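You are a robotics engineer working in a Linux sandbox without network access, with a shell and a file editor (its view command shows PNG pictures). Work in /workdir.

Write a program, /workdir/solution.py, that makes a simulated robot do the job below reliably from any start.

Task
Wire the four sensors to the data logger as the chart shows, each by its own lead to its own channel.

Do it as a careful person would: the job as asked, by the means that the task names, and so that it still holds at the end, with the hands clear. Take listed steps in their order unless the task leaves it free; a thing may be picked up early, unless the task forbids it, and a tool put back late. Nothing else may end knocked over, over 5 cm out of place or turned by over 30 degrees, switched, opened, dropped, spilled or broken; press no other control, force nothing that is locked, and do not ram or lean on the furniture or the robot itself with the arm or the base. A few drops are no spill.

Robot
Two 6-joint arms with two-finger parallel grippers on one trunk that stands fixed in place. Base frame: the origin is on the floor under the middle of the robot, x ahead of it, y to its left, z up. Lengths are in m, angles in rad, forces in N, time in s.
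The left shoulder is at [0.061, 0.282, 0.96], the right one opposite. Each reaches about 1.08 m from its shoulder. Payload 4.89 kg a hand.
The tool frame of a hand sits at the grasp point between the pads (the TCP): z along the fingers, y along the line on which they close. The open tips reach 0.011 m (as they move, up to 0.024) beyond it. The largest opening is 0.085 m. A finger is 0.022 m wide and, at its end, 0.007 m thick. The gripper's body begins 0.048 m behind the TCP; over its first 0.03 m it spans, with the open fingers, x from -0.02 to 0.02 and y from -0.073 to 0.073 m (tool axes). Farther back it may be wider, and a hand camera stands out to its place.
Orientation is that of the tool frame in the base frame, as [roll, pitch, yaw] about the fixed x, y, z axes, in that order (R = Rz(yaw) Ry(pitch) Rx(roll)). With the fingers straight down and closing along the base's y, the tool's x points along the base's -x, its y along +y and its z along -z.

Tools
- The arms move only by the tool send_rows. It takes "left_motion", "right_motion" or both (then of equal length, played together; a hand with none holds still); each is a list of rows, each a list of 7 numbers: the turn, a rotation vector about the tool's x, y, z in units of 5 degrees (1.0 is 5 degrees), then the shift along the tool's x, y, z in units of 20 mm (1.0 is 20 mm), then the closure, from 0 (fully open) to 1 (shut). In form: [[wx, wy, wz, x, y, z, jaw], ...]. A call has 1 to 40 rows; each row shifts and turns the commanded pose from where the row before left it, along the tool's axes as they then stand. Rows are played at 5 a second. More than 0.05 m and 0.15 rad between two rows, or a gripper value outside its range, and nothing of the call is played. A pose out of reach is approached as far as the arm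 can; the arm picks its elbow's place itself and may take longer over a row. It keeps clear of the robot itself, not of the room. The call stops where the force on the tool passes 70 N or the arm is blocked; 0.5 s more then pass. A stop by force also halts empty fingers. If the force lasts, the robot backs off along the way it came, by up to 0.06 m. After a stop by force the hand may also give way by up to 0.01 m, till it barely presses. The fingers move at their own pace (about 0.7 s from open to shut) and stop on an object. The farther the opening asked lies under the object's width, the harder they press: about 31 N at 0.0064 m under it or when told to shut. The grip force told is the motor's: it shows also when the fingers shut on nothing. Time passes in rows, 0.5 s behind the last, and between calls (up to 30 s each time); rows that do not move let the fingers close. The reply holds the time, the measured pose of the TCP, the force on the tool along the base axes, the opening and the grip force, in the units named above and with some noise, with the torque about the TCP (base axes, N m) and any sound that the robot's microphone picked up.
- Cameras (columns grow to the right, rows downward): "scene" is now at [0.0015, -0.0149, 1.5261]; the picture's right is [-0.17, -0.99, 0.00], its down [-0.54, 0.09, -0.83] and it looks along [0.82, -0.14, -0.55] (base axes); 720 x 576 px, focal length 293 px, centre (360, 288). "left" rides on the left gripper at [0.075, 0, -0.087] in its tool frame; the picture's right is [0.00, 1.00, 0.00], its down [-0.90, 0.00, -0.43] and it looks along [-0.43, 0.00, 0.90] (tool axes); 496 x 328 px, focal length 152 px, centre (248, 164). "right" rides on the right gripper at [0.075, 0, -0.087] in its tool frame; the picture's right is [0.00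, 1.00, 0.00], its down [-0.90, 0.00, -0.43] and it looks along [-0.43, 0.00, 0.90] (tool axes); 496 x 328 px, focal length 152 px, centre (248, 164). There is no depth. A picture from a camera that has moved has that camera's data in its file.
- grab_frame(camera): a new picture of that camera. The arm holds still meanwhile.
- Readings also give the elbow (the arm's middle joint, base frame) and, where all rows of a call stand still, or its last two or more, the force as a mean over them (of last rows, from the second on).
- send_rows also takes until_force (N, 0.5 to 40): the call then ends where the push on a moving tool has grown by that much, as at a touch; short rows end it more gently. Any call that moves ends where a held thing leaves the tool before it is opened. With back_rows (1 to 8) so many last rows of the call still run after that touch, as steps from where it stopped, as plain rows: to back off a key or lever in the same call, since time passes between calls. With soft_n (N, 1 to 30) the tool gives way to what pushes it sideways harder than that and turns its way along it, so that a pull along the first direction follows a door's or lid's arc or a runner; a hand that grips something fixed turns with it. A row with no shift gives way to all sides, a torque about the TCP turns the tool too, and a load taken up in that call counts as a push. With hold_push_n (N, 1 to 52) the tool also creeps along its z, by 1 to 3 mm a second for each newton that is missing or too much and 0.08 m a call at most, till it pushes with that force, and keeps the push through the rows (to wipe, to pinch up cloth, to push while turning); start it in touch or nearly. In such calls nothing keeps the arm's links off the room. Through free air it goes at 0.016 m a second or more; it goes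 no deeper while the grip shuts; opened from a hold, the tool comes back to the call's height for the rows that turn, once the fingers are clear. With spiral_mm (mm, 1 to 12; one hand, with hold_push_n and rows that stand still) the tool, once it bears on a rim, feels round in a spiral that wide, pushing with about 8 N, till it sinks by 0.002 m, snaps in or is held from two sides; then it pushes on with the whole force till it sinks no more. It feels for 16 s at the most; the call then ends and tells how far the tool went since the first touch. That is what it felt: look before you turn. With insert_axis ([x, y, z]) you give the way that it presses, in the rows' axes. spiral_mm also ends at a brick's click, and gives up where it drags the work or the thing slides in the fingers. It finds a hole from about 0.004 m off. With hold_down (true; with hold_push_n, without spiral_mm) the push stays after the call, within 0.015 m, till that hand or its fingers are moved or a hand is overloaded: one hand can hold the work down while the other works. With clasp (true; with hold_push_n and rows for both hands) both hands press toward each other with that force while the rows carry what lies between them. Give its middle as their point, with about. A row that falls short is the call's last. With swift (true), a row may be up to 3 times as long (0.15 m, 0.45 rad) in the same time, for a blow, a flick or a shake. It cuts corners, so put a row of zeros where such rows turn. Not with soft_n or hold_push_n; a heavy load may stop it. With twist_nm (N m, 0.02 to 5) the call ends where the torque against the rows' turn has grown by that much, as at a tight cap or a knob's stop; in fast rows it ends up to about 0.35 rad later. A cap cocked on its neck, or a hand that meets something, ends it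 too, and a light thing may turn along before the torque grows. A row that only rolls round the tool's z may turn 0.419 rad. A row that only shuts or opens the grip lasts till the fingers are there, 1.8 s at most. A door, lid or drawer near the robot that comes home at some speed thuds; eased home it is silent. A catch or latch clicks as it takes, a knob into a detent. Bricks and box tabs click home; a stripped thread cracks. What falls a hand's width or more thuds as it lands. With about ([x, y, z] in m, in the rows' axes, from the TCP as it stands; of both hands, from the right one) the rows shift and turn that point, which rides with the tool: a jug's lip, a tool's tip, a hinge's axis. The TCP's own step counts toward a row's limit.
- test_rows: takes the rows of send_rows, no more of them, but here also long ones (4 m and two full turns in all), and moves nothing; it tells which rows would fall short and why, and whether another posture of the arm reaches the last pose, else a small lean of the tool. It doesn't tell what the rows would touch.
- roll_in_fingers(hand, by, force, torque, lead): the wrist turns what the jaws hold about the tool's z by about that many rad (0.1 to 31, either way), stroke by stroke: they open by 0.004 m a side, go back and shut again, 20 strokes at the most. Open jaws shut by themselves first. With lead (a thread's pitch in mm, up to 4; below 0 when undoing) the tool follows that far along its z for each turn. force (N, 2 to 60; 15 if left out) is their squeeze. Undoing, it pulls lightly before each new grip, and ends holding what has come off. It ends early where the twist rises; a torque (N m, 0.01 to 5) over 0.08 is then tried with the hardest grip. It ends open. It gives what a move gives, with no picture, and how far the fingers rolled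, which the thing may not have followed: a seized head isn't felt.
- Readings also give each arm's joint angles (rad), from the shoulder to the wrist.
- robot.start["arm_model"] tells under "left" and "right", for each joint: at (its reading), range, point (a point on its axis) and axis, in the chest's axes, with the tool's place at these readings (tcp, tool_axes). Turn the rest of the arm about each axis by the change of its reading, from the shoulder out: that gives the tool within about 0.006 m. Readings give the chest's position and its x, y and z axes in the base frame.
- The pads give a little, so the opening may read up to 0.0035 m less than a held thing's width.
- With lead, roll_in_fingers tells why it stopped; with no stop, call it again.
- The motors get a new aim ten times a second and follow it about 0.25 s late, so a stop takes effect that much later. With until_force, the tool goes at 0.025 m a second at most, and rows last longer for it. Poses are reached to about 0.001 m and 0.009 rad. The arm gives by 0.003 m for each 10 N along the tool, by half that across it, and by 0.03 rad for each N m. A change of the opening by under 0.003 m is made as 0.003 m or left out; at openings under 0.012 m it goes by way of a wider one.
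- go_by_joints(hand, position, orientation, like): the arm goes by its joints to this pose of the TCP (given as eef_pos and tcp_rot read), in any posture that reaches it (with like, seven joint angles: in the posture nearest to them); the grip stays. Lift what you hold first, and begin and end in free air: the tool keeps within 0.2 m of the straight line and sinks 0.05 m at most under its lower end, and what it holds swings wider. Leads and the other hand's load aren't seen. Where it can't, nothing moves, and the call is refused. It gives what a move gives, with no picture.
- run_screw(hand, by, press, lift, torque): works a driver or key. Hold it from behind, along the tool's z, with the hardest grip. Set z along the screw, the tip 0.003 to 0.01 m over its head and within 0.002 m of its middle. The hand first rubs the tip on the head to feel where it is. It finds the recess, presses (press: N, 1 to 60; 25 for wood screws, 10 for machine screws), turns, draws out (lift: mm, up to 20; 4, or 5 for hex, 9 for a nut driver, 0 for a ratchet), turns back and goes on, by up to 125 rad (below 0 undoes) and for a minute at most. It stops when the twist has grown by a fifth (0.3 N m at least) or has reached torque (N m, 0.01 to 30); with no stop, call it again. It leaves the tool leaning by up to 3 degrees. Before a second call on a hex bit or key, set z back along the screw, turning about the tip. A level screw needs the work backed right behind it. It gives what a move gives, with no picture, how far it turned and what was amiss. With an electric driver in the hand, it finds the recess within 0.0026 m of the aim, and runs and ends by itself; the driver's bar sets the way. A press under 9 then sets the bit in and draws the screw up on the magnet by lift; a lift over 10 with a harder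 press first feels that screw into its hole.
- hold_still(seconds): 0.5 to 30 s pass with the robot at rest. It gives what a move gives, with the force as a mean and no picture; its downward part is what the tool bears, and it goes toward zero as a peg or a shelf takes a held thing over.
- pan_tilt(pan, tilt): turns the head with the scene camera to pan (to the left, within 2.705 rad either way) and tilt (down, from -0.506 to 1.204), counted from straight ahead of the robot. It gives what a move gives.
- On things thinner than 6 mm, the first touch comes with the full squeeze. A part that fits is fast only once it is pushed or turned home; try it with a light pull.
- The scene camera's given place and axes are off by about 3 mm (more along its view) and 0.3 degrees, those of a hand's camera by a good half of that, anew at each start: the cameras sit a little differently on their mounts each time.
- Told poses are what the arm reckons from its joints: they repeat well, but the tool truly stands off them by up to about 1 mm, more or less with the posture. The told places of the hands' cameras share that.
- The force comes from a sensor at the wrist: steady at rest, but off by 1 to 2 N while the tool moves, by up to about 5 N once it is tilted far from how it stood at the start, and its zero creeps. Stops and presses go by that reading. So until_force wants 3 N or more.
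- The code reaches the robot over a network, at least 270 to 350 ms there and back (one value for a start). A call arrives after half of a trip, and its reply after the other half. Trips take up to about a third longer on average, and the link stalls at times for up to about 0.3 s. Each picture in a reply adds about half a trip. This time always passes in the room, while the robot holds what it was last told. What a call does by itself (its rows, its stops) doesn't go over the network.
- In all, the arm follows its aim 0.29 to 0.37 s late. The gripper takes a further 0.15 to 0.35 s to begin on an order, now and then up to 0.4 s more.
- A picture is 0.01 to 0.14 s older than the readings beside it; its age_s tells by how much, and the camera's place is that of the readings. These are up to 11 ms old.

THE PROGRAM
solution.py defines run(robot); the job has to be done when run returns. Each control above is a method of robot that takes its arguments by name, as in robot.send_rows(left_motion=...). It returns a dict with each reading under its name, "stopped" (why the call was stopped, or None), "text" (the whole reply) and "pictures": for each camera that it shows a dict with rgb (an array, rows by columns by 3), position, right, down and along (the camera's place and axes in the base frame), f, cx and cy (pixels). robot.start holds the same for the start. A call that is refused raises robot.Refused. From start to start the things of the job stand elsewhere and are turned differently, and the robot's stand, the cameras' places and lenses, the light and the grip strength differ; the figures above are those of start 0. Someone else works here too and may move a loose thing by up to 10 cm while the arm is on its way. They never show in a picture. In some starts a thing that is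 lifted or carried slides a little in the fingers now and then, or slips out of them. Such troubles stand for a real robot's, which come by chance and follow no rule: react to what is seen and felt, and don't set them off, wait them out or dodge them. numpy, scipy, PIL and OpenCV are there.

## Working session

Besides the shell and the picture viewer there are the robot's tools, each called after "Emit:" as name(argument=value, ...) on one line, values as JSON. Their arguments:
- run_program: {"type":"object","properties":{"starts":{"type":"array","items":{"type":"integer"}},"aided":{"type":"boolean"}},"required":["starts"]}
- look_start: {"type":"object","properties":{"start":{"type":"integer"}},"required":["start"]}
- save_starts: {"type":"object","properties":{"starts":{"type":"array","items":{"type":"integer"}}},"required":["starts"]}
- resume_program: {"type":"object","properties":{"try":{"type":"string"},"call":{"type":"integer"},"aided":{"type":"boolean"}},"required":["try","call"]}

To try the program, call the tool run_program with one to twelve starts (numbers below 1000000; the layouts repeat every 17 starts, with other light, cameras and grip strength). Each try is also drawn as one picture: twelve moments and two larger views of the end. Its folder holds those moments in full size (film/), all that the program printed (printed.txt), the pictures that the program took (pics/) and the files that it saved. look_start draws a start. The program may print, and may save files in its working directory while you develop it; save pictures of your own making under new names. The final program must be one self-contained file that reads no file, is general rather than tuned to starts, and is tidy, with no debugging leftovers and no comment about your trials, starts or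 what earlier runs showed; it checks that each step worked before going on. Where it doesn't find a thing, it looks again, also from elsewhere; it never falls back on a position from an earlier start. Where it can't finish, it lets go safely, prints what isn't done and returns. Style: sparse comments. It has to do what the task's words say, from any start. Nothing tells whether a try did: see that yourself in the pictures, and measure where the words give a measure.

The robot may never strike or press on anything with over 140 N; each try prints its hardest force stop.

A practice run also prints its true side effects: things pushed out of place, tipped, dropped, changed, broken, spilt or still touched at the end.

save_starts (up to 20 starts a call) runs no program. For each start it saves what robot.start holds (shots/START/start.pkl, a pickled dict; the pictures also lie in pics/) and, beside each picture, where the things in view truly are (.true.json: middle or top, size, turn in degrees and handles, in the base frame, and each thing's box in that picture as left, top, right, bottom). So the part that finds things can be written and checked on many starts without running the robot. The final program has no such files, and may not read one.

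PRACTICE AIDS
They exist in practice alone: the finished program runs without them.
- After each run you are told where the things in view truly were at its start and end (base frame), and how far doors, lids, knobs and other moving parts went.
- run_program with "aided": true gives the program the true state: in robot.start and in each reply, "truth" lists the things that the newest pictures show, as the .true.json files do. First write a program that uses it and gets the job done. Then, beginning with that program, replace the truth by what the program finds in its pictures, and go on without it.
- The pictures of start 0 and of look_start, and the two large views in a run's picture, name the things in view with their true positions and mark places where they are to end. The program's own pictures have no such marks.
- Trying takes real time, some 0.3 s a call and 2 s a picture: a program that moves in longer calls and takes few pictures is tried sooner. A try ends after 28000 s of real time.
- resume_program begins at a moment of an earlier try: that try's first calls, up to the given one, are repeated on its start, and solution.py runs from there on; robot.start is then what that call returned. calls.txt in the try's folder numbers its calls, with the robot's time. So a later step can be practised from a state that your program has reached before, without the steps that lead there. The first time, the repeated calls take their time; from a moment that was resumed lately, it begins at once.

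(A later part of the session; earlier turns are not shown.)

```bash
cd /workdir; cat src/h_job.py
```

```text
# ---------------------------------------------------------------- the job

class Trouble(Exception):
    pass


def first(attempts, failure):
    """The result of the first attempt that has one."""
    for result in attempts:
        if result is not None:
            return result
    raise Trouble(failure)


def camera_pose(eye, yaw, pitch):
    return np.array([*(eye - tool(yaw, pitch) @ EYE), yaw, pitch, 0.0])


def at_height(pose, z):
    return np.array([*pose[:2], z, *pose[3:]])


class Job:
    """The left hand serves the logger and the right hand the sensors; an end is (hand, colour)."""

    def __init__(self, robot):
        self.arms = Arms(robot)
        self.offset = {hand: np.zeros(3) for hand in HANDS}
        self.wood = dict.fromkeys(HANDS)
        self.rig = None
        self.sockets = {}
        self.setbacks = Counter()
        self.shifts = Counter()
        self.awkward = set()
        self.shifted = None

    def views(self, poses):
        """Takes the hands to these poses and gives their views."""
        if not self.arms.play({hand: [pose] for hand, pose in poses.items()}, rest=2):
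            raise Trouble("a hand was stopped on its way")
        return {hand: View(self.arms.picture(hand), self.offset[hand], self.wood[hand]) for hand in poses}

    def look(self, hand, pose):
        return self.views({hand: pose})[hand]

    # Finding the sockets and reading the chart.

    def survey(self):
        plain = [self.views({hand: [0.62, side * y, 0.92, 0, -0.26, 0] for hand, side in HANDS.items()})
                 for y in (0.22, 0.3)]
        self.offset = {hand: camera_offset([views[hand] for views in plain]) for hand in HANDS}
        note("offset", self.offset)
        foot, yaw = first((self.overview(*place) for place in ((0.72, 0.0), (0.62, 0.15), (0.66, -0.15))),
                          "the logger wasn't found")
        rows, named = {}, {}
        for hand, name in zip(HANDS, ("logger's", "sensors'")):
            attempts = (self.socket_row(hand, foot, yaw, shift)
                        for shift in ((0, 0, 0), (0.015, 0.02, 0.005), (-0.025, -0.02, 0.01)))
            rows[hand], named[hand] = first(attempts, f"the {name} sockets weren't made out")
        self.rig = rig = Rig(rows["left"], rows["right"])
        note("rig", rows["left"].mean(0), rows["right"].mean(0), rig.yaw)
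        self.arms.move("left", self.lookout("left"))
        eyes = (rig.middle - back * rig.ahead + aside * rig.left + 0.165 * UP
                for back, aside in ((0.11, -0.07), (0.16, 0.0), (0.14, -0.18), (0.06, -0.07), (0.1, 0.08)))
        chart = first((read_chart(self.look("right", camera_pose(eye, yaw, 1.12))) for eye in eyes),
                      "the chart couldn't be read")
        note("read", np.array(read.log).round(2).ravel())
        for colour, (sensor, channel) in chart.items():
            print(f"{SENSORS[sensor]}: {colour} lead to {CHANNELS[channel]}")
            self.sockets["left", colour], self.sockets["right", colour] = named["left"][channel], named["right"][sensor]

    def overview(self, x, y):
        views = self.views({hand: [x, y + 0.23 * side, 1.0, 0, 0.26, 0] for hand, side in HANDS.items()})
        self.wood = {hand: view.wood_colour() for hand, view in views.items()}
        return None if any(wood is None for wood in self.wood.values()) else find_logger(views.values())

    def socket_row(self, hand, foot, yaw, shift):
        """That hand's sockets from left to right and by their labels, or None."""
        if hand == "left":
            eyes, row = ((0.06, 0.14), (-0.06, 0.1), (0.06, 0.1)), ((-0.13, 0.13), len(CHANNELS), 0.011)
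        else:
            eyes, row = ((-0.42, 0.1), (-0.335, 0.1), (-0.25, 0.1)), ((-0.52, -0.14), len(SENSORS), 0.008)
        views = [self.look(hand, camera_pose(foot + turn("z", yaw) @ np.add((-0.13, *eye), shift), yaw, 0.96))
                 for eye in eyes]
        sockets = find_sockets(views, foot, yaw, *row)
        named = sockets is not None and read_labels(views, sockets, yaw, hand)
        return (sockets, named) if named else None

    # Choosing what to do next.

    def open_ends(self):
        return [end for end in self.sockets if end not in self.rig.seated]

    def wire(self):
        for _ in range(STEPS):
            if not self.open_ends():
                for end in self.sockets:
                    if not self.sits_home(end):
                        del self.rig.seated[end]
                if not self.open_ends():
                    return
            for place in ((0.25, 0.32), (0.17, 0.45), (0.33, 0.2), (0.1, 0.25)):
                views = self.views({hand: self.lookout(hand, *place) for hand in HANDS})
                if plugs := self.loose_plugs(views):
                    note("plugs", {k: (p.middle.round(3), round(p.yaw, 2), round(float(p.match), 2)) for k, p in plugs.items()} if _ == 0 else (len(plugs), len(self.open_ends())))
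                    end = self.next_end(plugs)
                    self.connect(end, plugs[end], views[end[0]])
                    break
            else:
                raise Trouble("a plug wasn't found")

    def lookout(self, hand, back=0.25, aside=0.32):
        eye = self.rig.middle - back * self.rig.ahead + HANDS[hand] * aside * self.rig.left + 0.25 * UP
        return camera_pose(eye, self.rig.yaw[hand], 0.17)

    def loose_plugs(self, views):
        """The loose plug for each open end, as far as the views show them."""
        rig, found = self.rig, {}
        for colour in {colour for _, colour in self.open_ends()}:
            hands = [hand for hand, own in self.open_ends() if own == colour]
            seen = [p for hand, view in views.items() for p in find_plugs(view, colour, rig, rig.floor[hand])]
            plugs = []
            for plug in sorted(seen, key=lambda p: -p.match):
                if len(plugs) < len(hands) and all(np.linalg.norm(plug.middle - p.middle) > 0.06 for p in plugs):
                    plugs.append(plug)
            for plug in sorted(plugs, key=lambda p: -abs(rig.aside(p.middle))):
                hand = max(hands, key=lambda h: rig.aside(plug.middle) * HANDS[h])
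                hands.remove(hand)
                found[hand, colour] = plug
        return found

    def next_end(self, plugs):
        """Cramped plugs go first, and the logger before the sensors. A lead is not laid over loose
        plugs, nor looped behind a loose lead, which the loop would push off the bench."""
        rig = self.rig
        back = {end: rig.back(plug.middle) for end, plug in plugs.items()}

        def cost(end):
            hand, colour = end
            others = [p.middle - self.sockets[end] for other, p in plugs.items() if other != end]
            covered = sum(-0.09 < p @ rig.left * HANDS[hand] < 0.045 and p @ rig.ahead > -0.19 for p in others)
            second = any(own == colour for _, own in rig.seated)
            outer = any(back[other] > max(back[end], 0.15) for other in plugs if other[1] != colour)
            urgent = end == self.shifted or deep_grasp(plugs[end]).hits(rig)
            return (0.7 * self.setbacks[end] - 2 * urgent - (end == self.shifted) + 1.5 * covered
                    + 0.7 * (second and outer) + 0.3 * (hand == "right") - back[end])
        return min(plugs, key=cost)

    # Handling one plug.

    def connect(self, end, plug, wide):
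        hand, colour = end
        note("== connect", end, self.setbacks[end], plug.middle, round(plug.yaw, 2))
        self.shifted = None
        self.setbacks[end] += 1
        plug, view = self.hover(hand, plug)
        if plug is None:
            return
        leads = lead_points([view, wide], self.rig, plug.middle, 0.2)
        others = np.vstack([points for own, points in leads.items() if own != colour])
        grasp = deep_grasp(plug)
        crowded = grasp.crowding(others) > 3 and self.setbacks[end] % 4
        note("deep", grasp.hits(self.rig), grasp.crowding(others), end in self.awkward)
        if grasp.hits(self.rig) or crowded or end in self.awkward:
            self.awkward.discard(end)
            return self.shift_plug(end, plug, leads[colour], others)
        if not self.take(hand, grasp):
            self.awkward.add(end)
            return self.let_go(hand, grasp.gap)
        taken = self.arms.pose(hand)
        held = tool(*taken[3:]).T @ (plug.middle - taken[:3]) * [1, 0, 1]
        snapped = self.plug_in(end, held)
        if not snapped and self.holds(hand, grasp):
            self.set_down(hand, taken + [*self.free_way(end, plug, grasp, others), 0, 0, 0], TRAVEL)
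        self.let_go(hand, grasp.gap)
        if snapped and self.sits_home(end):
            self.rig.seated[end] = self.sockets[end]

    def above(self, hand, grasp):
        pose = at_height(grasp.pose(self.rig.floor[hand]), self.rig.floor[hand] + TRAVEL)
        pose[3] = HANDS[hand] + wrap(pose[3] - HANDS[hand])
        return pose

    def hover(self, hand, plug):
        """Looks at the plug from just above, following it if it was moved."""
        for _ in range(3):
            view = self.look(hand, self.above(hand, deep_grasp(plug)))
            plugs = find_plugs(view, plug.colour, self.rig, self.rig.floor[hand], plug.middle, 0.14)
            if not plugs:
                break
            last, plug = plug, max(plugs, key=lambda p: p.match - np.linalg.norm(p.middle - plug.middle))
            note("hover", plug.middle - last.middle, round(plug.yaw - last.yaw, 2), round(float(plug.match), 2))
            if np.linalg.norm(plug.middle - last.middle) < 0.02 and abs(wrap(plug.yaw - last.yaw)) < 0.4:
                return plug, view
        return None, None

    def shift_plug(self, end, plug, cord, others):
        """Moves a plug that can't be taken for plugging where it lies to a free place."""
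        hand = end[0]
        grasps = shallow_grasps(plug) + end_grasps(plug, self.rig) + cord_grasps(plug, cord)
        grasps = [grasp for grasp in grasps if not grasp.hits(self.rig, -0.003)]
        if not grasps:
            note("no way to shift it")
            return

        def cost(grasp):
            tight = sum(grasp.hits(self.rig, margin) for margin in (0.0, 0.003))
            far = max(np.linalg.norm(grasp.spot - plug.middle) - 0.02, 0) / 0.05
            return (2 * tight + min(grasp.crowding(others) / 6, 2.5) + far + 0.3 * (grasp.kind == "ends")
                    + self.shifts[end, grasp.kind])

        grasp = min(grasps, key=cost)
        self.shifts[end, grasp.kind] += 1
        way = self.free_way(end, plug, grasp, others, 0.025)
        note("shift", grasp.kind, grasp.crowding(others), grasp.spot - plug.middle, way)
        if self.take(hand, grasp):
            self.set_down(hand, self.arms.pose(hand) + [*way, 0, 0, 0], 0.05)
            self.shifted = end
        self.let_go(hand, grasp.gap)

    def free_way(self, end, plug, grasp, others, least=0.0):
        """A short shift that takes the plug clear of the rig and the other leads."""
        rig, tree = self.rig, cKDTree(np.vstack([others[:, :2], [[9, 9]]]))
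        anchors = [socket for (_, colour), socket in rig.seated.items() if colour == end[1]]
        body = np.linspace(-0.02, 0.014, 5)[:, None] * plug.axis

        def worth(way):
            middle, length = plug.middle + way, np.linalg.norm(way)
            room = min(tree.query((middle + body)[:, :2])[0].min(), 0.03)
            crossed = np.mean(tree.query(np.linspace(plug.middle, middle, 20)[:, :2])[0] < 0.004) * length
            beyond = [rig.back(middle) - 0.22, abs(rig.aside(middle)) - 0.45,
                      *(np.linalg.norm(middle - anchor) - 0.53 for anchor in anchors)]
            blocked = deep_grasp(plug).hits(rig, 0.012, way) or grasp.hits(rig, 0.001, way / 2)
            return room - 0.1 * length - 0.05 * abs(way @ plug.axis) - 0.3 * crossed - max(*beyond, 0) - blocked

        return max((length * heading(yaw) for length in (least, 0.035, 0.045, 0.06, 0.08, 0.1, 0.12)
                    for yaw in np.arange(16) * np.pi / 8), key=worth)

    def take(self, hand, grasp):
        """Lowers the fingers and shuts them; tells whether they hold what they should."""
        arms, high = self.arms, self.above(hand, grasp)
        low = at_height(high, grasp.pose(self.rig.floor[hand])[2])
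        arms.gap[hand] = grasp.gap
        arms.move(hand, high, rest=4)
        touched = not (arms.move(hand, at_height(low, low[2] + 0.015), until_force=6, rest=0)
                       and arms.move(hand, low, step=0.0015, until_force=3.5, rest=2))
        height = grasp.heights[0] + arms.pose(hand)[2] - low[2]
        rep(arms, hand, f"down {height:.4f}")
        if height > grasp.heights[1]:
            return False
        if touched or grasp.heights[0] < 0:
            arms.shift(hand, 0.0008 * UP, rest=0)
        arms.grip(hand, grasp.squeeze)
        rep(arms, hand, "grip")
        return self.holds(hand, grasp)

    def holds(self, hand, grasp):
        return grasp.widths[0] < self.arms.opening(hand) < grasp.widths[1]

    def carry(self, hand, pose, height):
        z = self.rig.floor[hand] + height
        return self.arms.move(hand, at_height(self.arms.pose(hand), z), at_height(pose, z), pose,
                              step=0.015, until_force=10, rest=2)

    def set_down(self, hand, pose, height):
        self.carry(hand, at_height(pose, pose[2] + 0.015), height)
        rep(self.arms, hand, "carried")
        self.arms.move(hand, at_height(self.arms.pose(hand), pose[2] + 0.001), until_force=4, step=0.004)

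    def let_go(self, hand, gap):
        self.arms.grip(hand, gap)
        pose = self.arms.pose(hand)
        self.arms.move(hand, at_height(pose, max(pose[2], self.rig.floor[hand] + TRAVEL)), step=0.015, rest=0)
        self.arms.gap[hand] = STROKE

    # Plugging in.

    def plug_in(self, end, held):
        """Tells whether the plug snapped home; if not, it is drawn back again."""
        arms, hand = self.arms, end[0]
        socket, yaw = self.sockets[end], self.rig.yaw[hand]
        ahead, R = heading(yaw), tool(yaw, PITCH)

        def pose(back):
            return np.array([*(socket - back * ahead - R @ held), yaw, PITCH, 0.0])

        def load():
            return arms.force(hand) - idle

        def ease(share):
            arms.shift(hand, share * load() * GIVE, step=0.003, rest=2)

        def press(least):
            start = arms.pose(hand)[:3]
            for _ in range(10):
                push, place = -load() @ ahead, arms.pose(hand)[:3]
                if (arms.snapped or push > 33 or (push > 13 and (place - start) @ ahead < least)
                        or (place - pose(SEATED)[:3]) @ ahead > 0.007):
                    return
                arms.shift(hand, 0.0025 * ahead + 0.7 * (load() + push * ahead) * GIVE, step=0.002, rest=2)
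                rep(arms, hand, f"push {(arms.pose(hand) - pose(SEATED))[:5] * 1e3}")

        carried = self.carry(hand, pose(0.05), TRAVEL)
        rep(arms, hand, "stage")
        truth(arms, hand, end[1], held)
        if not carried or arms.opening(hand) < 0.012:
            return False
        idle, arms.snapped = arms.force(hand), False
        if arms.move(hand, pose(0.049), pose(PIN_TIP + 0.004), until_force=4, rest=2):
            arms.move(hand, pose(PIN_TIP + 0.003), pose(SEATED - 0.003), step=0.0015, until_force=3.5, rest=2)
        rep(arms, hand, f"touch {(arms.pose(hand) - pose(SEATED))[:5] * 1e3}")
        press(0.001)
        ease(1.0)
        if not arms.snapped and (pose(SEATED) - arms.pose(hand))[:3] @ ahead > -0.004:
            arms.move(hand, rest=2, hold_push_n=8, spiral_mm=6, insert_axis=[*map(float, R.T @ ahead)])
            rep(arms, hand, f"spiral {(arms.pose(hand) - pose(SEATED))[:5] * 1e3}")
            ease(0.7)
            press(0.0005)
            ease(1.0)
        rep(arms, hand, f"eased {(arms.pose(hand) - pose(SEATED))[:5] * 1e3}")
        if not arms.snapped:
            arms.shift(hand, -0.03 * ahead, step=0.006)
        return arms.snapped

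    def plug_depth(self, end):
        """How far the plug's middle is seen to stand before its socket, or None if it isn't there."""
        hand, colour = end
        socket, yaw = self.sockets[end], self.rig.yaw[hand]
        depths = np.arange(0.008, 0.03, 0.0005)
        for back, aside in ((0.06, 0.0), (0.07, 0.06), (0.07, -0.06)):
            view = self.look(hand, camera_pose(socket + turn("z", yaw) @ (-back, aside, 0.15), yaw, PITCH))
            match = plug_match(view, view.tints[colour], socket - depths[:, None] * heading(yaw), heading(yaw))
            note("depth", end, round(depths[match.argmax()] * 1e3, 1), round(float(match.max()), 2))
            if match.max() > 0.55:
                return depths[match.argmax()]
        return None

    def sits_home(self, end):
        depth = self.plug_depth(end)
        return depth is not None and depth < SEATED + 0.006


def run(robot):
    job = Job(robot)
    try:
        job.survey()
        job.wire()
    except Trouble as trouble:
        print("Stopped:", trouble)
    if job.rig:
        job.views({hand: job.lookout(hand) for hand in HANDS})
        print("seated", len(job.rig.seated), "setbacks", sum(job.setbacks.values()) - len(job.rig.seated))
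```

```bash
cd /workdir; cat dev.py; echo ------; cat exp3.py; echo ------; cat st.py; echo -----; cat brief.sh; echo ----; cat sq.py; echo ----; cat t15.py; ls runs; cat ed.py
```

```text
# ---- development hooks
import sys as _sys, pickle as _pickle, builtins as _b
np.set_printoptions(suppress=True, linewidth=250, precision=4)
_LOG=[]; _OUT=open('log.txt','w'); _N=[0]
def note(*a): print(f'[{_N[0]}]',*a,file=_OUT,flush=True)
def rep(a, h, tag=''):
    import re; tag=re.sub(r'(-?\d+\.\d)\d* *(?=[-\d\] ])',r'\1 ',tag) if '[' in tag else tag
    r=a.reply
    extra=[l[:70] for l in r['text'].split('\n') if not l.startswith(('time','left_','right_','chest','head','left j','right j'))]
    note(f"  {tag} t={r['time']} p={a.pose(h)[:3]} F={r[h+'_wrist_force']} w={r[h+'_opening']} g={r[h+'_finger_force']}",*extra)
def _things(x):
    t=x.get('truth',[])
    return t['things'] if isinstance(t,dict) else t
def truth(a,h,colour,held):
    r=a.reply; a.picture(h); a.reply=r
    ts=[t for t in _LOG[-1]['truth'] if t['name']==colour+' plug']
    p=a.pose(h); at=p[:3]+tool(*p[3:])@held
    if ts:
        t=min(ts,key=lambda t:np.linalg.norm(np.array(t['centre'])-at))
        note('   truth - held', ((np.array(t['centre'])-at)*1e3).round(1), t.get('tilt'), t.get('yaw'))
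class _Proxy:
    def __init__(s,r): s.r=r; s.start=r.start; s.Refused=r.Refused
    def __getattr__(s,name):
        def call(**k):
            x=getattr(s.r,name)(**k); _N[0]+=1
            if name=='grab_frame':
                f=_sys._getframe(1); tags=[]; job=None
                while f: 
                    tags.append(f.f_code.co_name)
                    if isinstance(f.f_locals.get('self'),Job):
                        job=f.f_locals['self']; s.job=job
                        if 'end' in f.f_locals and 'end' not in s.__dict__: s.end=f.f_locals['end']
                    f=f.f_back
                _LOG.append(dict(n=_N[0],hand=k['camera'],tags=tags[:7],truth=_things(x),end=s.__dict__.pop('end',None),seated=set(job.rig.seated) if job and job.rig else None,pic={a:b for a,b in x['pictures'][k['camera']].items() if a!='rgb'}))
            else:
                odd=[l for l in x['text'].split('\n') if l.startswith('heard') and 'snap' not in l or 'reach' in l or (l.startswith('stopped') and 'as was asked' not in l and 'it sank' not in l)]
                if odd: note('  !!',*odd)
            return x
        return call
_run=run
def run(robot):
    p=_Proxy(robot)
    try: _run(p)
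    finally:
        j=p.__dict__.get('job')
        if j and j.rig: _pickle.dump(dict(log=_LOG,offset=j.offset,wood=j.wood,rows=j.rig.sockets,sockets=j.sockets),open('log.pkl','wb'))
------

import pickle as _p
def run(robot):
    D=_p.load(open(f'/workdir/runs/{RUN}/log.pkl','rb'))
    job=Job(robot); job.offset,job.wood,job.sockets=D['offset'],D['wood'],D['sockets']; job.rig=rig=Rig(D['rows']['left'],D['rows']['right'])
    hand,colour=END; arms=job.arms
    plug=job.loose_plugs(job.views({h:job.lookout(h) for h in HANDS}))[END]
    plug,view=job.hover(hand,plug)
    for name,along,gap,press,way in VARIANTS:
        across=heading(plug.yaw+np.pi/2); across*=np.sign(across@rig.ahead)
        g=Grasp('drag',plug.middle+along*plug.axis+np.sign(way)*0.003*across,np.arctan2(across[1],across[0]),0.0,gap,(0.0,0.02),(0,1))
        high=job.above(hand,g); low=at_height(high,g.pose(rig.floor[hand])[2]); arms.gap[hand]=gap
        arms.move(hand,high,rest=4); arms.move(hand,at_height(low,low[2]+0.02),until_force=6,rest=0); arms.move(hand,low,step=0.0015,until_force=3.5,rest=2)
        h=g.heights[0]+arms.pose(hand)[2]-low[2]; f0=arms.force(hand)
        arms.shift(hand,-press*UP,rest=2); f1=arms.force(hand); arms.picture(hand)
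        arms.shift(hand,-way*across,step=0.004,rest=2,until_force=12); f2=arms.force(hand); arms.picture(hand)
        job.let_go(hand,gap); last=plug
        plug,view=job.hover(hand,plug)
        note(name,f'h {h*1e3:.1f} fz {f0[2]:.1f} {f1[2]:.1f} {f2} way {way}','x',round(rig.back(last.middle)*1e3),'->',round(rig.back(plug.middle)*1e3),round(plug.yaw,2))
------
# one line per handling step of the runs given
import sys,re,glob
for run in sorted(sum((glob.glob('runs/'+a) for a in sys.argv[1:]),[])):
    out=[]; cur=None
    for l in open(run+'/log.txt'):
        n=l.split(']')[0][1:]
        if m:=re.search(r"== connect \('(\w)\w+', '(\w)",l): cur=[f"{n}:{m[1].upper()}{m[2]}"]; out.append(cur)
        elif cur is None: continue
        elif m:=re.search(r'\] shift (\w+)',l): cur.append(m[1])
        elif 'no way' in l: cur.append('NOWAY')
        elif m:=re.search(r' down (\S+)',l): cur.append('d%.1f'%(float(m[1])*1e3))
        elif m:=re.search(r' grip .* w=(\S+)',l): cur.append('w%.1f'%(float(m[1])*1e3))
        elif ' spiral ' in l: cur.append('SPIRAL')
        elif re.search(r' (stage|carried) .*stopped',l): cur.append('CARRYSTOP')
        elif m:=re.search(r'!! (.{0,50})',l): cur.append('!'+m[1])
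        elif m:=re.search(r'\] depth .*\) (\S+) (\S+)',l):
            if float(m[2])<0.8 or abs(float(m[1])-14.5)>2.1: cur.append(f'depth{m[1]}/{m[2]}')
        if 'snap' in l:
            m=re.search(r'F=\[(\S+),',l); cur.append('OK%d'%-float(m[1]))
    print(run[5:],'|',' | '.join(' '.join(c) for c in out))
-----
#!/bin/bash
# brief.sh run [from to]
awk -v a=${2:-0} -v b=${3:-99999} '{n=substr($1,2)+0; if(n>=a && n<=b) print}' runs/$1/log.txt | grep -vE " plugs \{| stage | eased | carried " | sed -E 's/ t=[0-9.]+//; s/ p=\[[^]]*\]//; s/stopped in row.*as muc?/touch/; s/the (left|right) tool went since the first touch/went/; s/ g=[0-9.]+//; s/  +/ /g; s/, /,/g; s/\(.(left|right).,.([a-z]+).\)/\1 \2/' | cut -c1-130
----
# top-down sequence of the lookout views of a run: seq.py run [first last] 
from lib import *
import pickle,sys,glob,json
def load(run):
    D=pickle.load(open(f'runs/{run}/log.pkl','rb'))
    fs=sorted((f for f in glob.glob(f'runs/{run}/pics/[0-9]*.png') if '/000_' not in f),key=lambda f:int(f.split('/')[-1].split('_')[0]))
    for e,f in zip(D['log'],fs[-len(D['log']):]): e['file']=f
    return D
def view(run,D,e):
    pic=dict(e['pic']); pic['rgb']=cv2.imread(e['file'])[...,::-1]
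    return View(pic,D['offset'][e['hand']],D['wood'][e['hand']])
if __name__=='__main__':
    run=sys.argv[1]; D=load(run); rig=Rig(D['rows']['left'],D['rows']['right'])
    L=[e for e in D['log'] if 'views' in e['tags'] and 'wire' in e['tags']]
    pairs=[(a,b) for a,b in zip(L,L[1:]) if a['hand']=='left' and b['hand']=='right' and b['n']==a['n']+1]
    if len(sys.argv)>2: pairs=[p for p in pairs if int(sys.argv[2])<=p[0]['n']<=int(sys.argv[3])]
    m=rig.middle; res=0.002
    X,Y=np.meshgrid(np.arange(m[0]+0.05,m[0]-0.30,-res),np.arange(m[1]+0.44,m[1]-0.44,-res),indexing='ij')
    P=np.stack([X,Y,np.full_like(X,0.743)],-1); ims=[]
    for a,b in pairs:
        va,vb=view(run,D,a),view(run,D,b)
        im=np.where((Y>m[1])[...,None],va.sample(va.rgb,P),vb.sample(vb.rgb,P)).astype(np.uint8)[...,::-1].copy()
        cv2.putText(im,str(a['n']),(5,20),0,0.7,(0,255,255),2); ims.append(im)
    while len(ims)%3: ims.append(ims[0]*0)
    cv2.imwrite('v/seq.png',np.vstack([np.hstack(ims[k:k+3]) for k in range(0,len(ims),3)]))
----
from sq import *
np.set_printoptions(precision=2,suppress=True,linewidth=200)
for run in sys.argv[1:]:
    D=load(run); ims=[]
    for e in D['log']:
        if e['tags'][3:5]==['<genexpr>','first'] and 'socket_row' not in e['tags']:
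            v=view(run,D,e); read.log.clear(); chart_rows.log=None
            r=read_chart(v); print(run,e['n'],r is not None,chart_rows.log,np.array(read.log).ravel()); ims.append(v.rgb[::-1,::-1,::-1])
    if len(ims)>1: cv2.imwrite('v/a.png',np.uint8(np.hstack(ims[:3])))
002_start1
003_start0
004_start0
005_start1
005_start5
006_start0
006_start1
006_start2
006_start3
006_start4
006_start5
006_start6
006_start7
006_start8
007_start1
007_start2
008_start4
009_start0
009_start1
009_start2
009_start3
010_start4
011_start0
011_start3
011_start4
012_start3
012_start5
012_start6
012_start7
012_start8
012_start9
013_start1
013_start10
013_start11
013_start12
013_start13
013_start14
013_start15
013_start16
013_start2
014_start13
015_start13
def sub(path, *pairs):
    s=open(path).read()
    for a,b in pairs:
        assert s.count(a)==1,(path,a,s.count(a))
        s=s.replace(a,b)
    open(path,'w').write(s)
def cut(path,a,b,new=''):
    s=open(path).read(); i=s.index(a); j=s.index(b,i) if b else len(s)
    open(path,'w').write(s[:i]+new+s[j:])
```

```bash
cd /workdir; python3 st.py '011*' '012*' '013*' | cut -c1-700; python3 sq.py 013_start13; cat runs/015_start13/log.txt | tail -30
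```

```text
011_start0 | 27:Lg ends d11.0 w27.9 | 41:Lg d1.0 w14.1 OK16 | 66:Ry ends d10.4 w27.9 | 80:Ry d0.5 w14.1 OK15 | 104:Rg ends d8.3 w27.9 | 117:Rg d0.6 w13.7 OK10 | 142:Lr cord d0.9 w3.6 | 156:Lr ends d11.1 w27.9 | 170:Lr d0.9 w14.1 OK14 | 194:Lb d1.0 w14.1 OK16 | 218:Ly d0.8 w14.1 OK12 !left hand out of reach, approached as far as the a | 242:Rb d0.6 w14.1 OK17 | 266:Rr d0.8 w14.1 OK10 !left hand out of reach, approached as far as the a
011_start3 | 27:Rg ends d10.9 w28.1 | 41:Rg d1.1 w13.5 OK18 !right hand out of reach, approached as far as the  | 67:Rb NOWAY | 72:Rb NOWAY | 77:Rb NOWAY | 82:Lr d1.5 w13.9 OK14 !left hand out of reach, approached as far as the a | 106:Lb shallow d5.8 w13.9 | 120:Lb ends d11.2 w28.1 | 134:Lb d1.4 w13.9 OK15 | 159:Ly d1.5 w13.9 OK20 !left hand out of reach, approached as far as the a | 185:Rr d0.8 w13.9 OK9 | 209:Lg d1.5 w13.5 OK13 !left hand out of reach, approached as far as the a | 234:Ry d1.0 w13.9 OK15 | 258:Rb NOWAY | 263:Rb NOWAY | 268:Rb NOWAY | 273:Rb NOWAY | 278:Rb NOWAY | 283:Rb NOWAY | 288:Rb NOWAY | 293:Rb NOWAY | 298:Rb NOWAY
011_start4 | 27:Lr d1.0 w14.0 OK19 | 52:Ly d0.9 w13.5 OK10 | 76:Lg d1.0 w14.0 OK16 | 100:Lb d1.2 w14.0 OK11 | 123:Rg d1.4 w14.0 OK8 | 148:Ry d1.1 w14.0 OK9 | 171:Rb d1.1 w13.5 OK9 | 195:Rr d0.9 w13.5 OK17
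012_start3 | 27:Rg ends d11.0 w28.1 | 41:Rg d1.2 w13.5 OK15 | 67:Rb shallow d3.2 w13.9 | 80:Rb d0.9 w13.5 OK8 | 104:Lr d1.5 w13.9 OK14 | 128:Ly d1.5 w13.9 OK14 | 153:Lb ends d11.3 w28.1 | 167:Lb shallow d5.7 w13.5 | 180:Lb shallow d5.8 w13.9 | 194:Lb d1.2 w13.9 OK15 | 219:Rr d1.1 w13.9 OK9 | 243:Lg d1.3 w13.9 OK12 | 266:Ry d1.1 w13.9 OK15
012_start5 | 27:Lb ends d11.4 !stopped in row 4 (left hand): the held thing left  w25.3 | 39:Ry ends d11.1 w27.9 | 53:Ry d1.2 w14.1 OK18 | 78:Lr d1.6 w14.1 OK11 | 101:Lg d1.5 w14.1 OK11 | 124:Lb ends d8.7 w27.9 | 138:Lb d1.4 w14.1 OK10 | 162:Ly d1.4 w14.1 OK16 | 187:Rg d1.2 w14.1 OK14 !right hand out of reach, approached as far as the  | 212:Rb shallow d3.5 w14.1 | 225:Rb d1.3 w14.1 OK11 | 250:Rr d1.4 w14.1 OK15 !right hand out of reach, approached as far as the 
012_start6 | 27:Lb ends d11.0 w22.1 | 39:Lr ends d11.1 w28.0 | 53:Lr d1.1 w14.0 OK11 | 77:Lb ends d11.0 w28.0 | 91:Lb d1.2 w14.0 OK17 | 117:Lg d1.2 w14.0 OK13 | 141:Ly d1.2 w14.0 OK17 | 167:Rg cord d1.3 w3.1 | 181:Rg d1.5 w14.0 OK16 | 206:Rb ends d11.2 w28.0 | 220:Rb d1.3 w13.7 OK11 | 243:Rr d1.2 w13.7 OK18 | 268:Ry shallow d3.7 w13.7 | 281:Ry ends d11.2 w28.0 | 295:Ry d1.4 w13.7 OK13
012_start7 | 27:Lr ends d11.3 w27.9 !stopped in row 1 (left hand): the held thing left  CARRYSTOP | 41:Lr ends d11.5 w27.9 !stopped in row 1 (left hand): the held thing left  CARRYSTOP | 55:Lr ends d11.5 !stopped in row 3 (left hand): the held thing left  w25.3 | 67:Ly d1.3 w14.1 OK16 | 91:Lr ends d11.4 !stopped in row 3 (left hand): the held thing left  w25.6 | 103:Ry d1.4 w14.1 OK9 | 126:Rb cord d4.4 | 136:Rg d1.6 w14.1 OK15 | 160:Lr cord d5.6 | 170:Rb shallow d6.1 w14.1 | 184:Rb d1.6 w14.1 OK12 | 208:Rr d1.5 w14.1 OK8 | 231:Lg ends d11.4 w27.9 | 245:Lg d1.3 w13.7 OK13 | 270:Lb d1.3 w14.1 OK13 |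 294:Lr cord d1.3 w3.2 | 314:Lr shallow d4.6 w13.7 | 327:Lr d1.1 w14.1 OK11
012_start8 | 27:Lb shallow d4.2 w14.1 | 40:Lb d1.7 w14.1 OK12 | 65:Ly ends d11.2 w28.2 | 79:Ly d1.4 w14.1 OK9 | 102:Lr d1.6 w14.1 OK12 | 125:Lg d1.8 w14.1 OK22 | 150:Rb ends d7.8 w28.2 | 163:Rb d0.7 w13.4 OK15 | 187:Rg shallow d4.1 w14.1 | 200:Rg ends d10.5 w22.7 | 212:Ry d0.7 w14.1 OK15 | 236:Rr d0.9 w13.4 OK15 | 261:Rg shallow d3.7 w13.4 | 274:Rg d0.9 w13.4 OK9
012_start9 | 27:Lr d1.6 w13.9 OK16 | 51:Rb ends d11.2 w28.1 | 65:Rb d1.2 w13.9 OK9 | 88:Lg d1.4 w13.9 OK13 | 112:Ly d1.4 w13.9 OK9 | 135:Lb d1.4 w13.7 OK10 | 159:Ry d1.3 w13.9 OK10 | 182:Rg d1.3 w13.9 OK12 | 206:Rr d1.5 w13.9 OK13
013_start1 | 27:Lb ends d11.4 w27.9 | 41:Lb d1.6 w14.1 OK15 | 65:Rg ends d6.6 !stopped in row 5 (right hand): the held thing left w26.4 | 76:Rb ends d7.9 w27.6 !stopped in row 2 (right hand): the held thing left CARRYSTOP | 89:Rb ends d8.1 !stopped in row 5 (right hand): the held thing left w25.5 | 101:Rg ends d6.8 w26.4 | 112:Rg ends d7.4 !stopped in row 5 (right hand): the held thing left w25.2 | 123:Lr d1.5 w14.1 OK19 | 148:Ly d1.6 w14.1 OK17 | 172:Lg d1.4 w14.1 OK18 | 197:Rb shallow d4.0 w14.1 | 210:Rb d-1.3 w14.1 OK12 depth12.0/0.99 | 233:Ry d-0.6 w13.5 OK14 | 257:Rg ends d8.3 w27.9 !stopped in row 2 (right hand): the held thing left CARRYSTOP | 270:Rg ends d6.4 w27.9 | 283:Rg d-1.3 w13
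013_start10 | 27:Lb shallow d3.5 w14.0 | 40:Lb d1.7 w14.0 OK14 | 64:Lr d1.6 w14.0 OK13 | 88:Ly d1.6 w14.0 OK11 | 112:Lg d1.7 w14.0 OK14 | 136:Ry ends d10.7 !stopped in row 4 (right hand): the held thing left w25.4 | 148:Rb ends d10.3 !stopped in row 5 (right hand): the held thing left w25.4 | 160:Ry shallow d3.8 w14.8 | 173:Ry d0.9 w13.7 OK11 | 197:Rg d0.8 w14.0 OK11 | 221:Rb ends d8.2 !stopped in row 5 (right hand): the held thing left w26.1 | 232:Rb ends d8.3 w29.6 !stopped in row 2 (right hand): the held thing left CARRYSTOP | 245:Rb ends d7.8 w29.6 CARRYSTOP | 258:Rb ends d7.3 w30.0 !stopped in row 3 (right hand): the held thing left CARRYSTOP | 271:Rb cord d0.9 w3.9 | 285:Rb d0.8 w13.7 
013_start11 | 27:Ly ends d10.8 w22.0 | 39:Rb cord d1.3 w3.1 | 53:Rb ends d11.3 !stopped in row 4 (right hand): the held thing left w25.1 | 65:Ly ends d11.1 !stopped in row 5 (left hand): the held thing left  w23.2 | 77:Ly shallow d3.9 w13.6 | 90:Ly d1.1 w13.6 OK12 !left hand out of reach, approached as far as the a | 115:Lr d1.1 w13.9 OK18 | 140:Lb d1.4 w13.9 OK10 | 164:Lg d1.2 w13.9 OK10 | 187:Rg d1.3 w13.9 OK13 | 211:Ry d1.3 w13.9 OK8 | 233:Rb d1.1 w13.9 OK16 | 257:Rr d1.3 w13.6 OK14 !left hand out of reach, approached as far as the a
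013_start12 | 27:Rg ends d11.3 w27.9 | 41:Rg d1.3 w13.9 OK16 | 66:Lb ends d12.0 w27.9 | 80:Lb d1.7 w13.9 OK13 | 103:Rb ends d11.3 !stopped in row 2 (right hand): the held thing left w26.0 | 115:Rb ends d11.1 w21.7 | 127:Ly d2.0 w13.9 OK15 | 151:Lr d2.3 w13.9 OK15 | 175:Ry d1.3 w13.9 OK10 | 198:Rb ends d11.3 !stopped in row 3 (right hand): the held thing left w26.0 | 210:Lg d2.0 w13.9 OK10 | 233:Rb cord d1.4 w3.1 | 247:Rb d1.4 w13.6 OK17 | 272:Rr d1.4 w13.6 OK12
013_start13 | 27:Lb ends d11.5 w28.1 | 41:Lb d1.3 w14.0 OK14 | 65:Rg ends d10.6 w28.1 | 79:Rg shallow d3.7 w13.7 | 92:Rg d0.9 w14.0 OK11 | 117:Rb ends d10.6 !stopped in row 4 (right hand): the held thing left w25.9 | 129:Ly ends d11.6 w28.1 | 143:Ly d1.7 w14.0 OK18 | 169:Lg d1.3 w14.0 OK20 | 195:Lr d1.6 w14.0 OK14 | 219:Ry d0.4 w14.0 OK14 | 244:Rb ends d10.6 !stopped in row 3 (right hand): the held thing left w25.9 | 256:Rb ends d10.5 !stopped in row 4 (right hand): the held thing left w25.6 | 268:Rr d0.7 w13.7 OK17 | 292:Rb NOWAY | 297:Rb NOWAY | 302:Rb NOWAY | 307:Rb NOWAY | 312:Rb NOWAY | 317:Rb NOWAY | 322:Rb NOWAY | 327:Rb NOWAY
013_start14 | 
013_start15 | 27:Lg ends d11.1 w27.9 | 41:Lg d1.2 w14.1 OK9 | 64:Ry ends d14.4 | 74:Rg ends d10.4 !stopped in row 5 (right hand): the held thing left w25.3 | 86:Ry ends d9.7 w27.9 | 100:Ry ends d10.6 !stopped in row 4 (right hand): the held thing left w26.0 | 112:Lr ends d11.1 w27.9 | 126:Lr d1.1 w14.1 OK20 | 151:Lb d1.0 w14.1 OK15 | 176:Ly d0.9 w13.7 OK13 | 201:Rb shallow d5.3 w14.1 | 215:Rb d0.9 w13.7 OK20 | 240:Ry cord d0.9 w4.0 | 254:Ry cord d1.0 w2.9 | 268:Ry d1.0 w14.1 OK11 | 291:Rr d1.1 w14.1 OK20 | 316:Rg d1.0 w13.7 OK13
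013_start16 | 27:Rb ends d11.8 !stopped in row 5 (right hand): the held thing left w25.5 | 39:Lr shallow d4.3 w13.6 | 52:Lr d1.1 w14.0 OK16 | 78:Lg d1.0 w14.0 OK13 | 102:Lb d0.8 w14.0 OK13 | 126:Ly d0.9 w14.0 OK11 | 151:Rg d1.7 w14.0 OK20 | 177:Ry ends d11.7 w26.9 !stopped in row 2 (right hand): the held thing left CARRYSTOP | 191:Ry shallow d6.0 w14.0 | 205:Ry d1.8 w14.0 OK10 | 229:Rb ends d12.0 !stopped in row 3 (right hand): the held thing left w25.9 | 241:Rb ends d11.7 w22.0 | 253:Rb ends d11.7 !stopped in row 5 (right hand): the held thing left w25.9 | 265:Rb cord d1.8 w3.2 | 279:Rb d1.8 w13.6 OK9 | 303:Rr d1.6 w14.0 OK17
013_start2 | 27:Ry cord d5.6 | 37:Ry ends d7.4 w29.9 | 50:Ry d1.4 w14.0 OK12 | 74:Rb ends d11.4 w28.1 | 88:Rb d1.2 w14.0 OK9 | 112:Lr d1.7 w14.0 OK19 | 137:Lg d1.8 w14.0 OK10 | 161:Lb shallow d4.1 w13.5 | 174:Lb d1.7 w14.0 OK13 | 199:Rr d1.0 w14.0 OK17 | 224:Ly d1.8 w13.5 OK16 | 248:Rg d1.3 w13.5 OK8 !right hand out of reach, approached as far as the 
[0] hover [ 0.0003 -0.0005  0.    ] -0.03 1.0
[0] hover [-0.0024  0.0012  0.    ] 0.07 0.99
[0] sleeve h 13.9 fz 0.9 0.4 [0.4 0.  0.5] way 0.04 x 38 -> 41 -1.54
[0] hover [ 0.0076 -0.0018  0.    ] 0.06 1.0
[0] sleeve h 14.2 fz 0.5 2.7 [ 0.1 -0.1 -0.1] way -0.04 x 41 -> 33 -1.48
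[0] hover [-0.0086 -0.0019  0.    ] -0.02 0.99
[0] boot h 10.3 fz 1.0 2.6 [ 0.6  0.2 -0.1] way 0.04 x 33 -> 42 -1.5
[0] hover [ 0.0162 -0.0016  0.    ] 0.12 1.0
[0] boot h 10.5 fz 0.4 2.2 [-0.6  0.3  0.5] way -0.04 x 42 -> 25 -1.38
[0] hover [-0.0387 -0.0081  0.    ] -0.19 0.99
[0] hover [0.0005 0.0001 0.    ] 0.01 1.0
[0] cord h 5.0 fz 1.5 2.5 [1.8 0.  3. ] way 0.04 x 25 -> 64 -1.56
[0] hover [0.0003 0.0002 0.    ] -0.02 1.0
[0] cord h 10.6 fz 0.5 0.4 [-0.1 -0.3  0.4] way -0.03 x 64 -> 63 -1.58
[0] hover [-0.0094  0.0012  0.    ] -0.06 1.0
[0] ends h 11.1 fz 1.7 2.7 [ 1.5 -0.3  3. ] way 0.04 x 63 -> 73 -1.63
[0] hover [ 0.0107 -0.0025  0.    ] 0.09 0.99
[0] ends h 11.0 fz 1.2 2.6 [0.1 0.7 3.5] way -0.03 x 73 -> 62 -1.54
```

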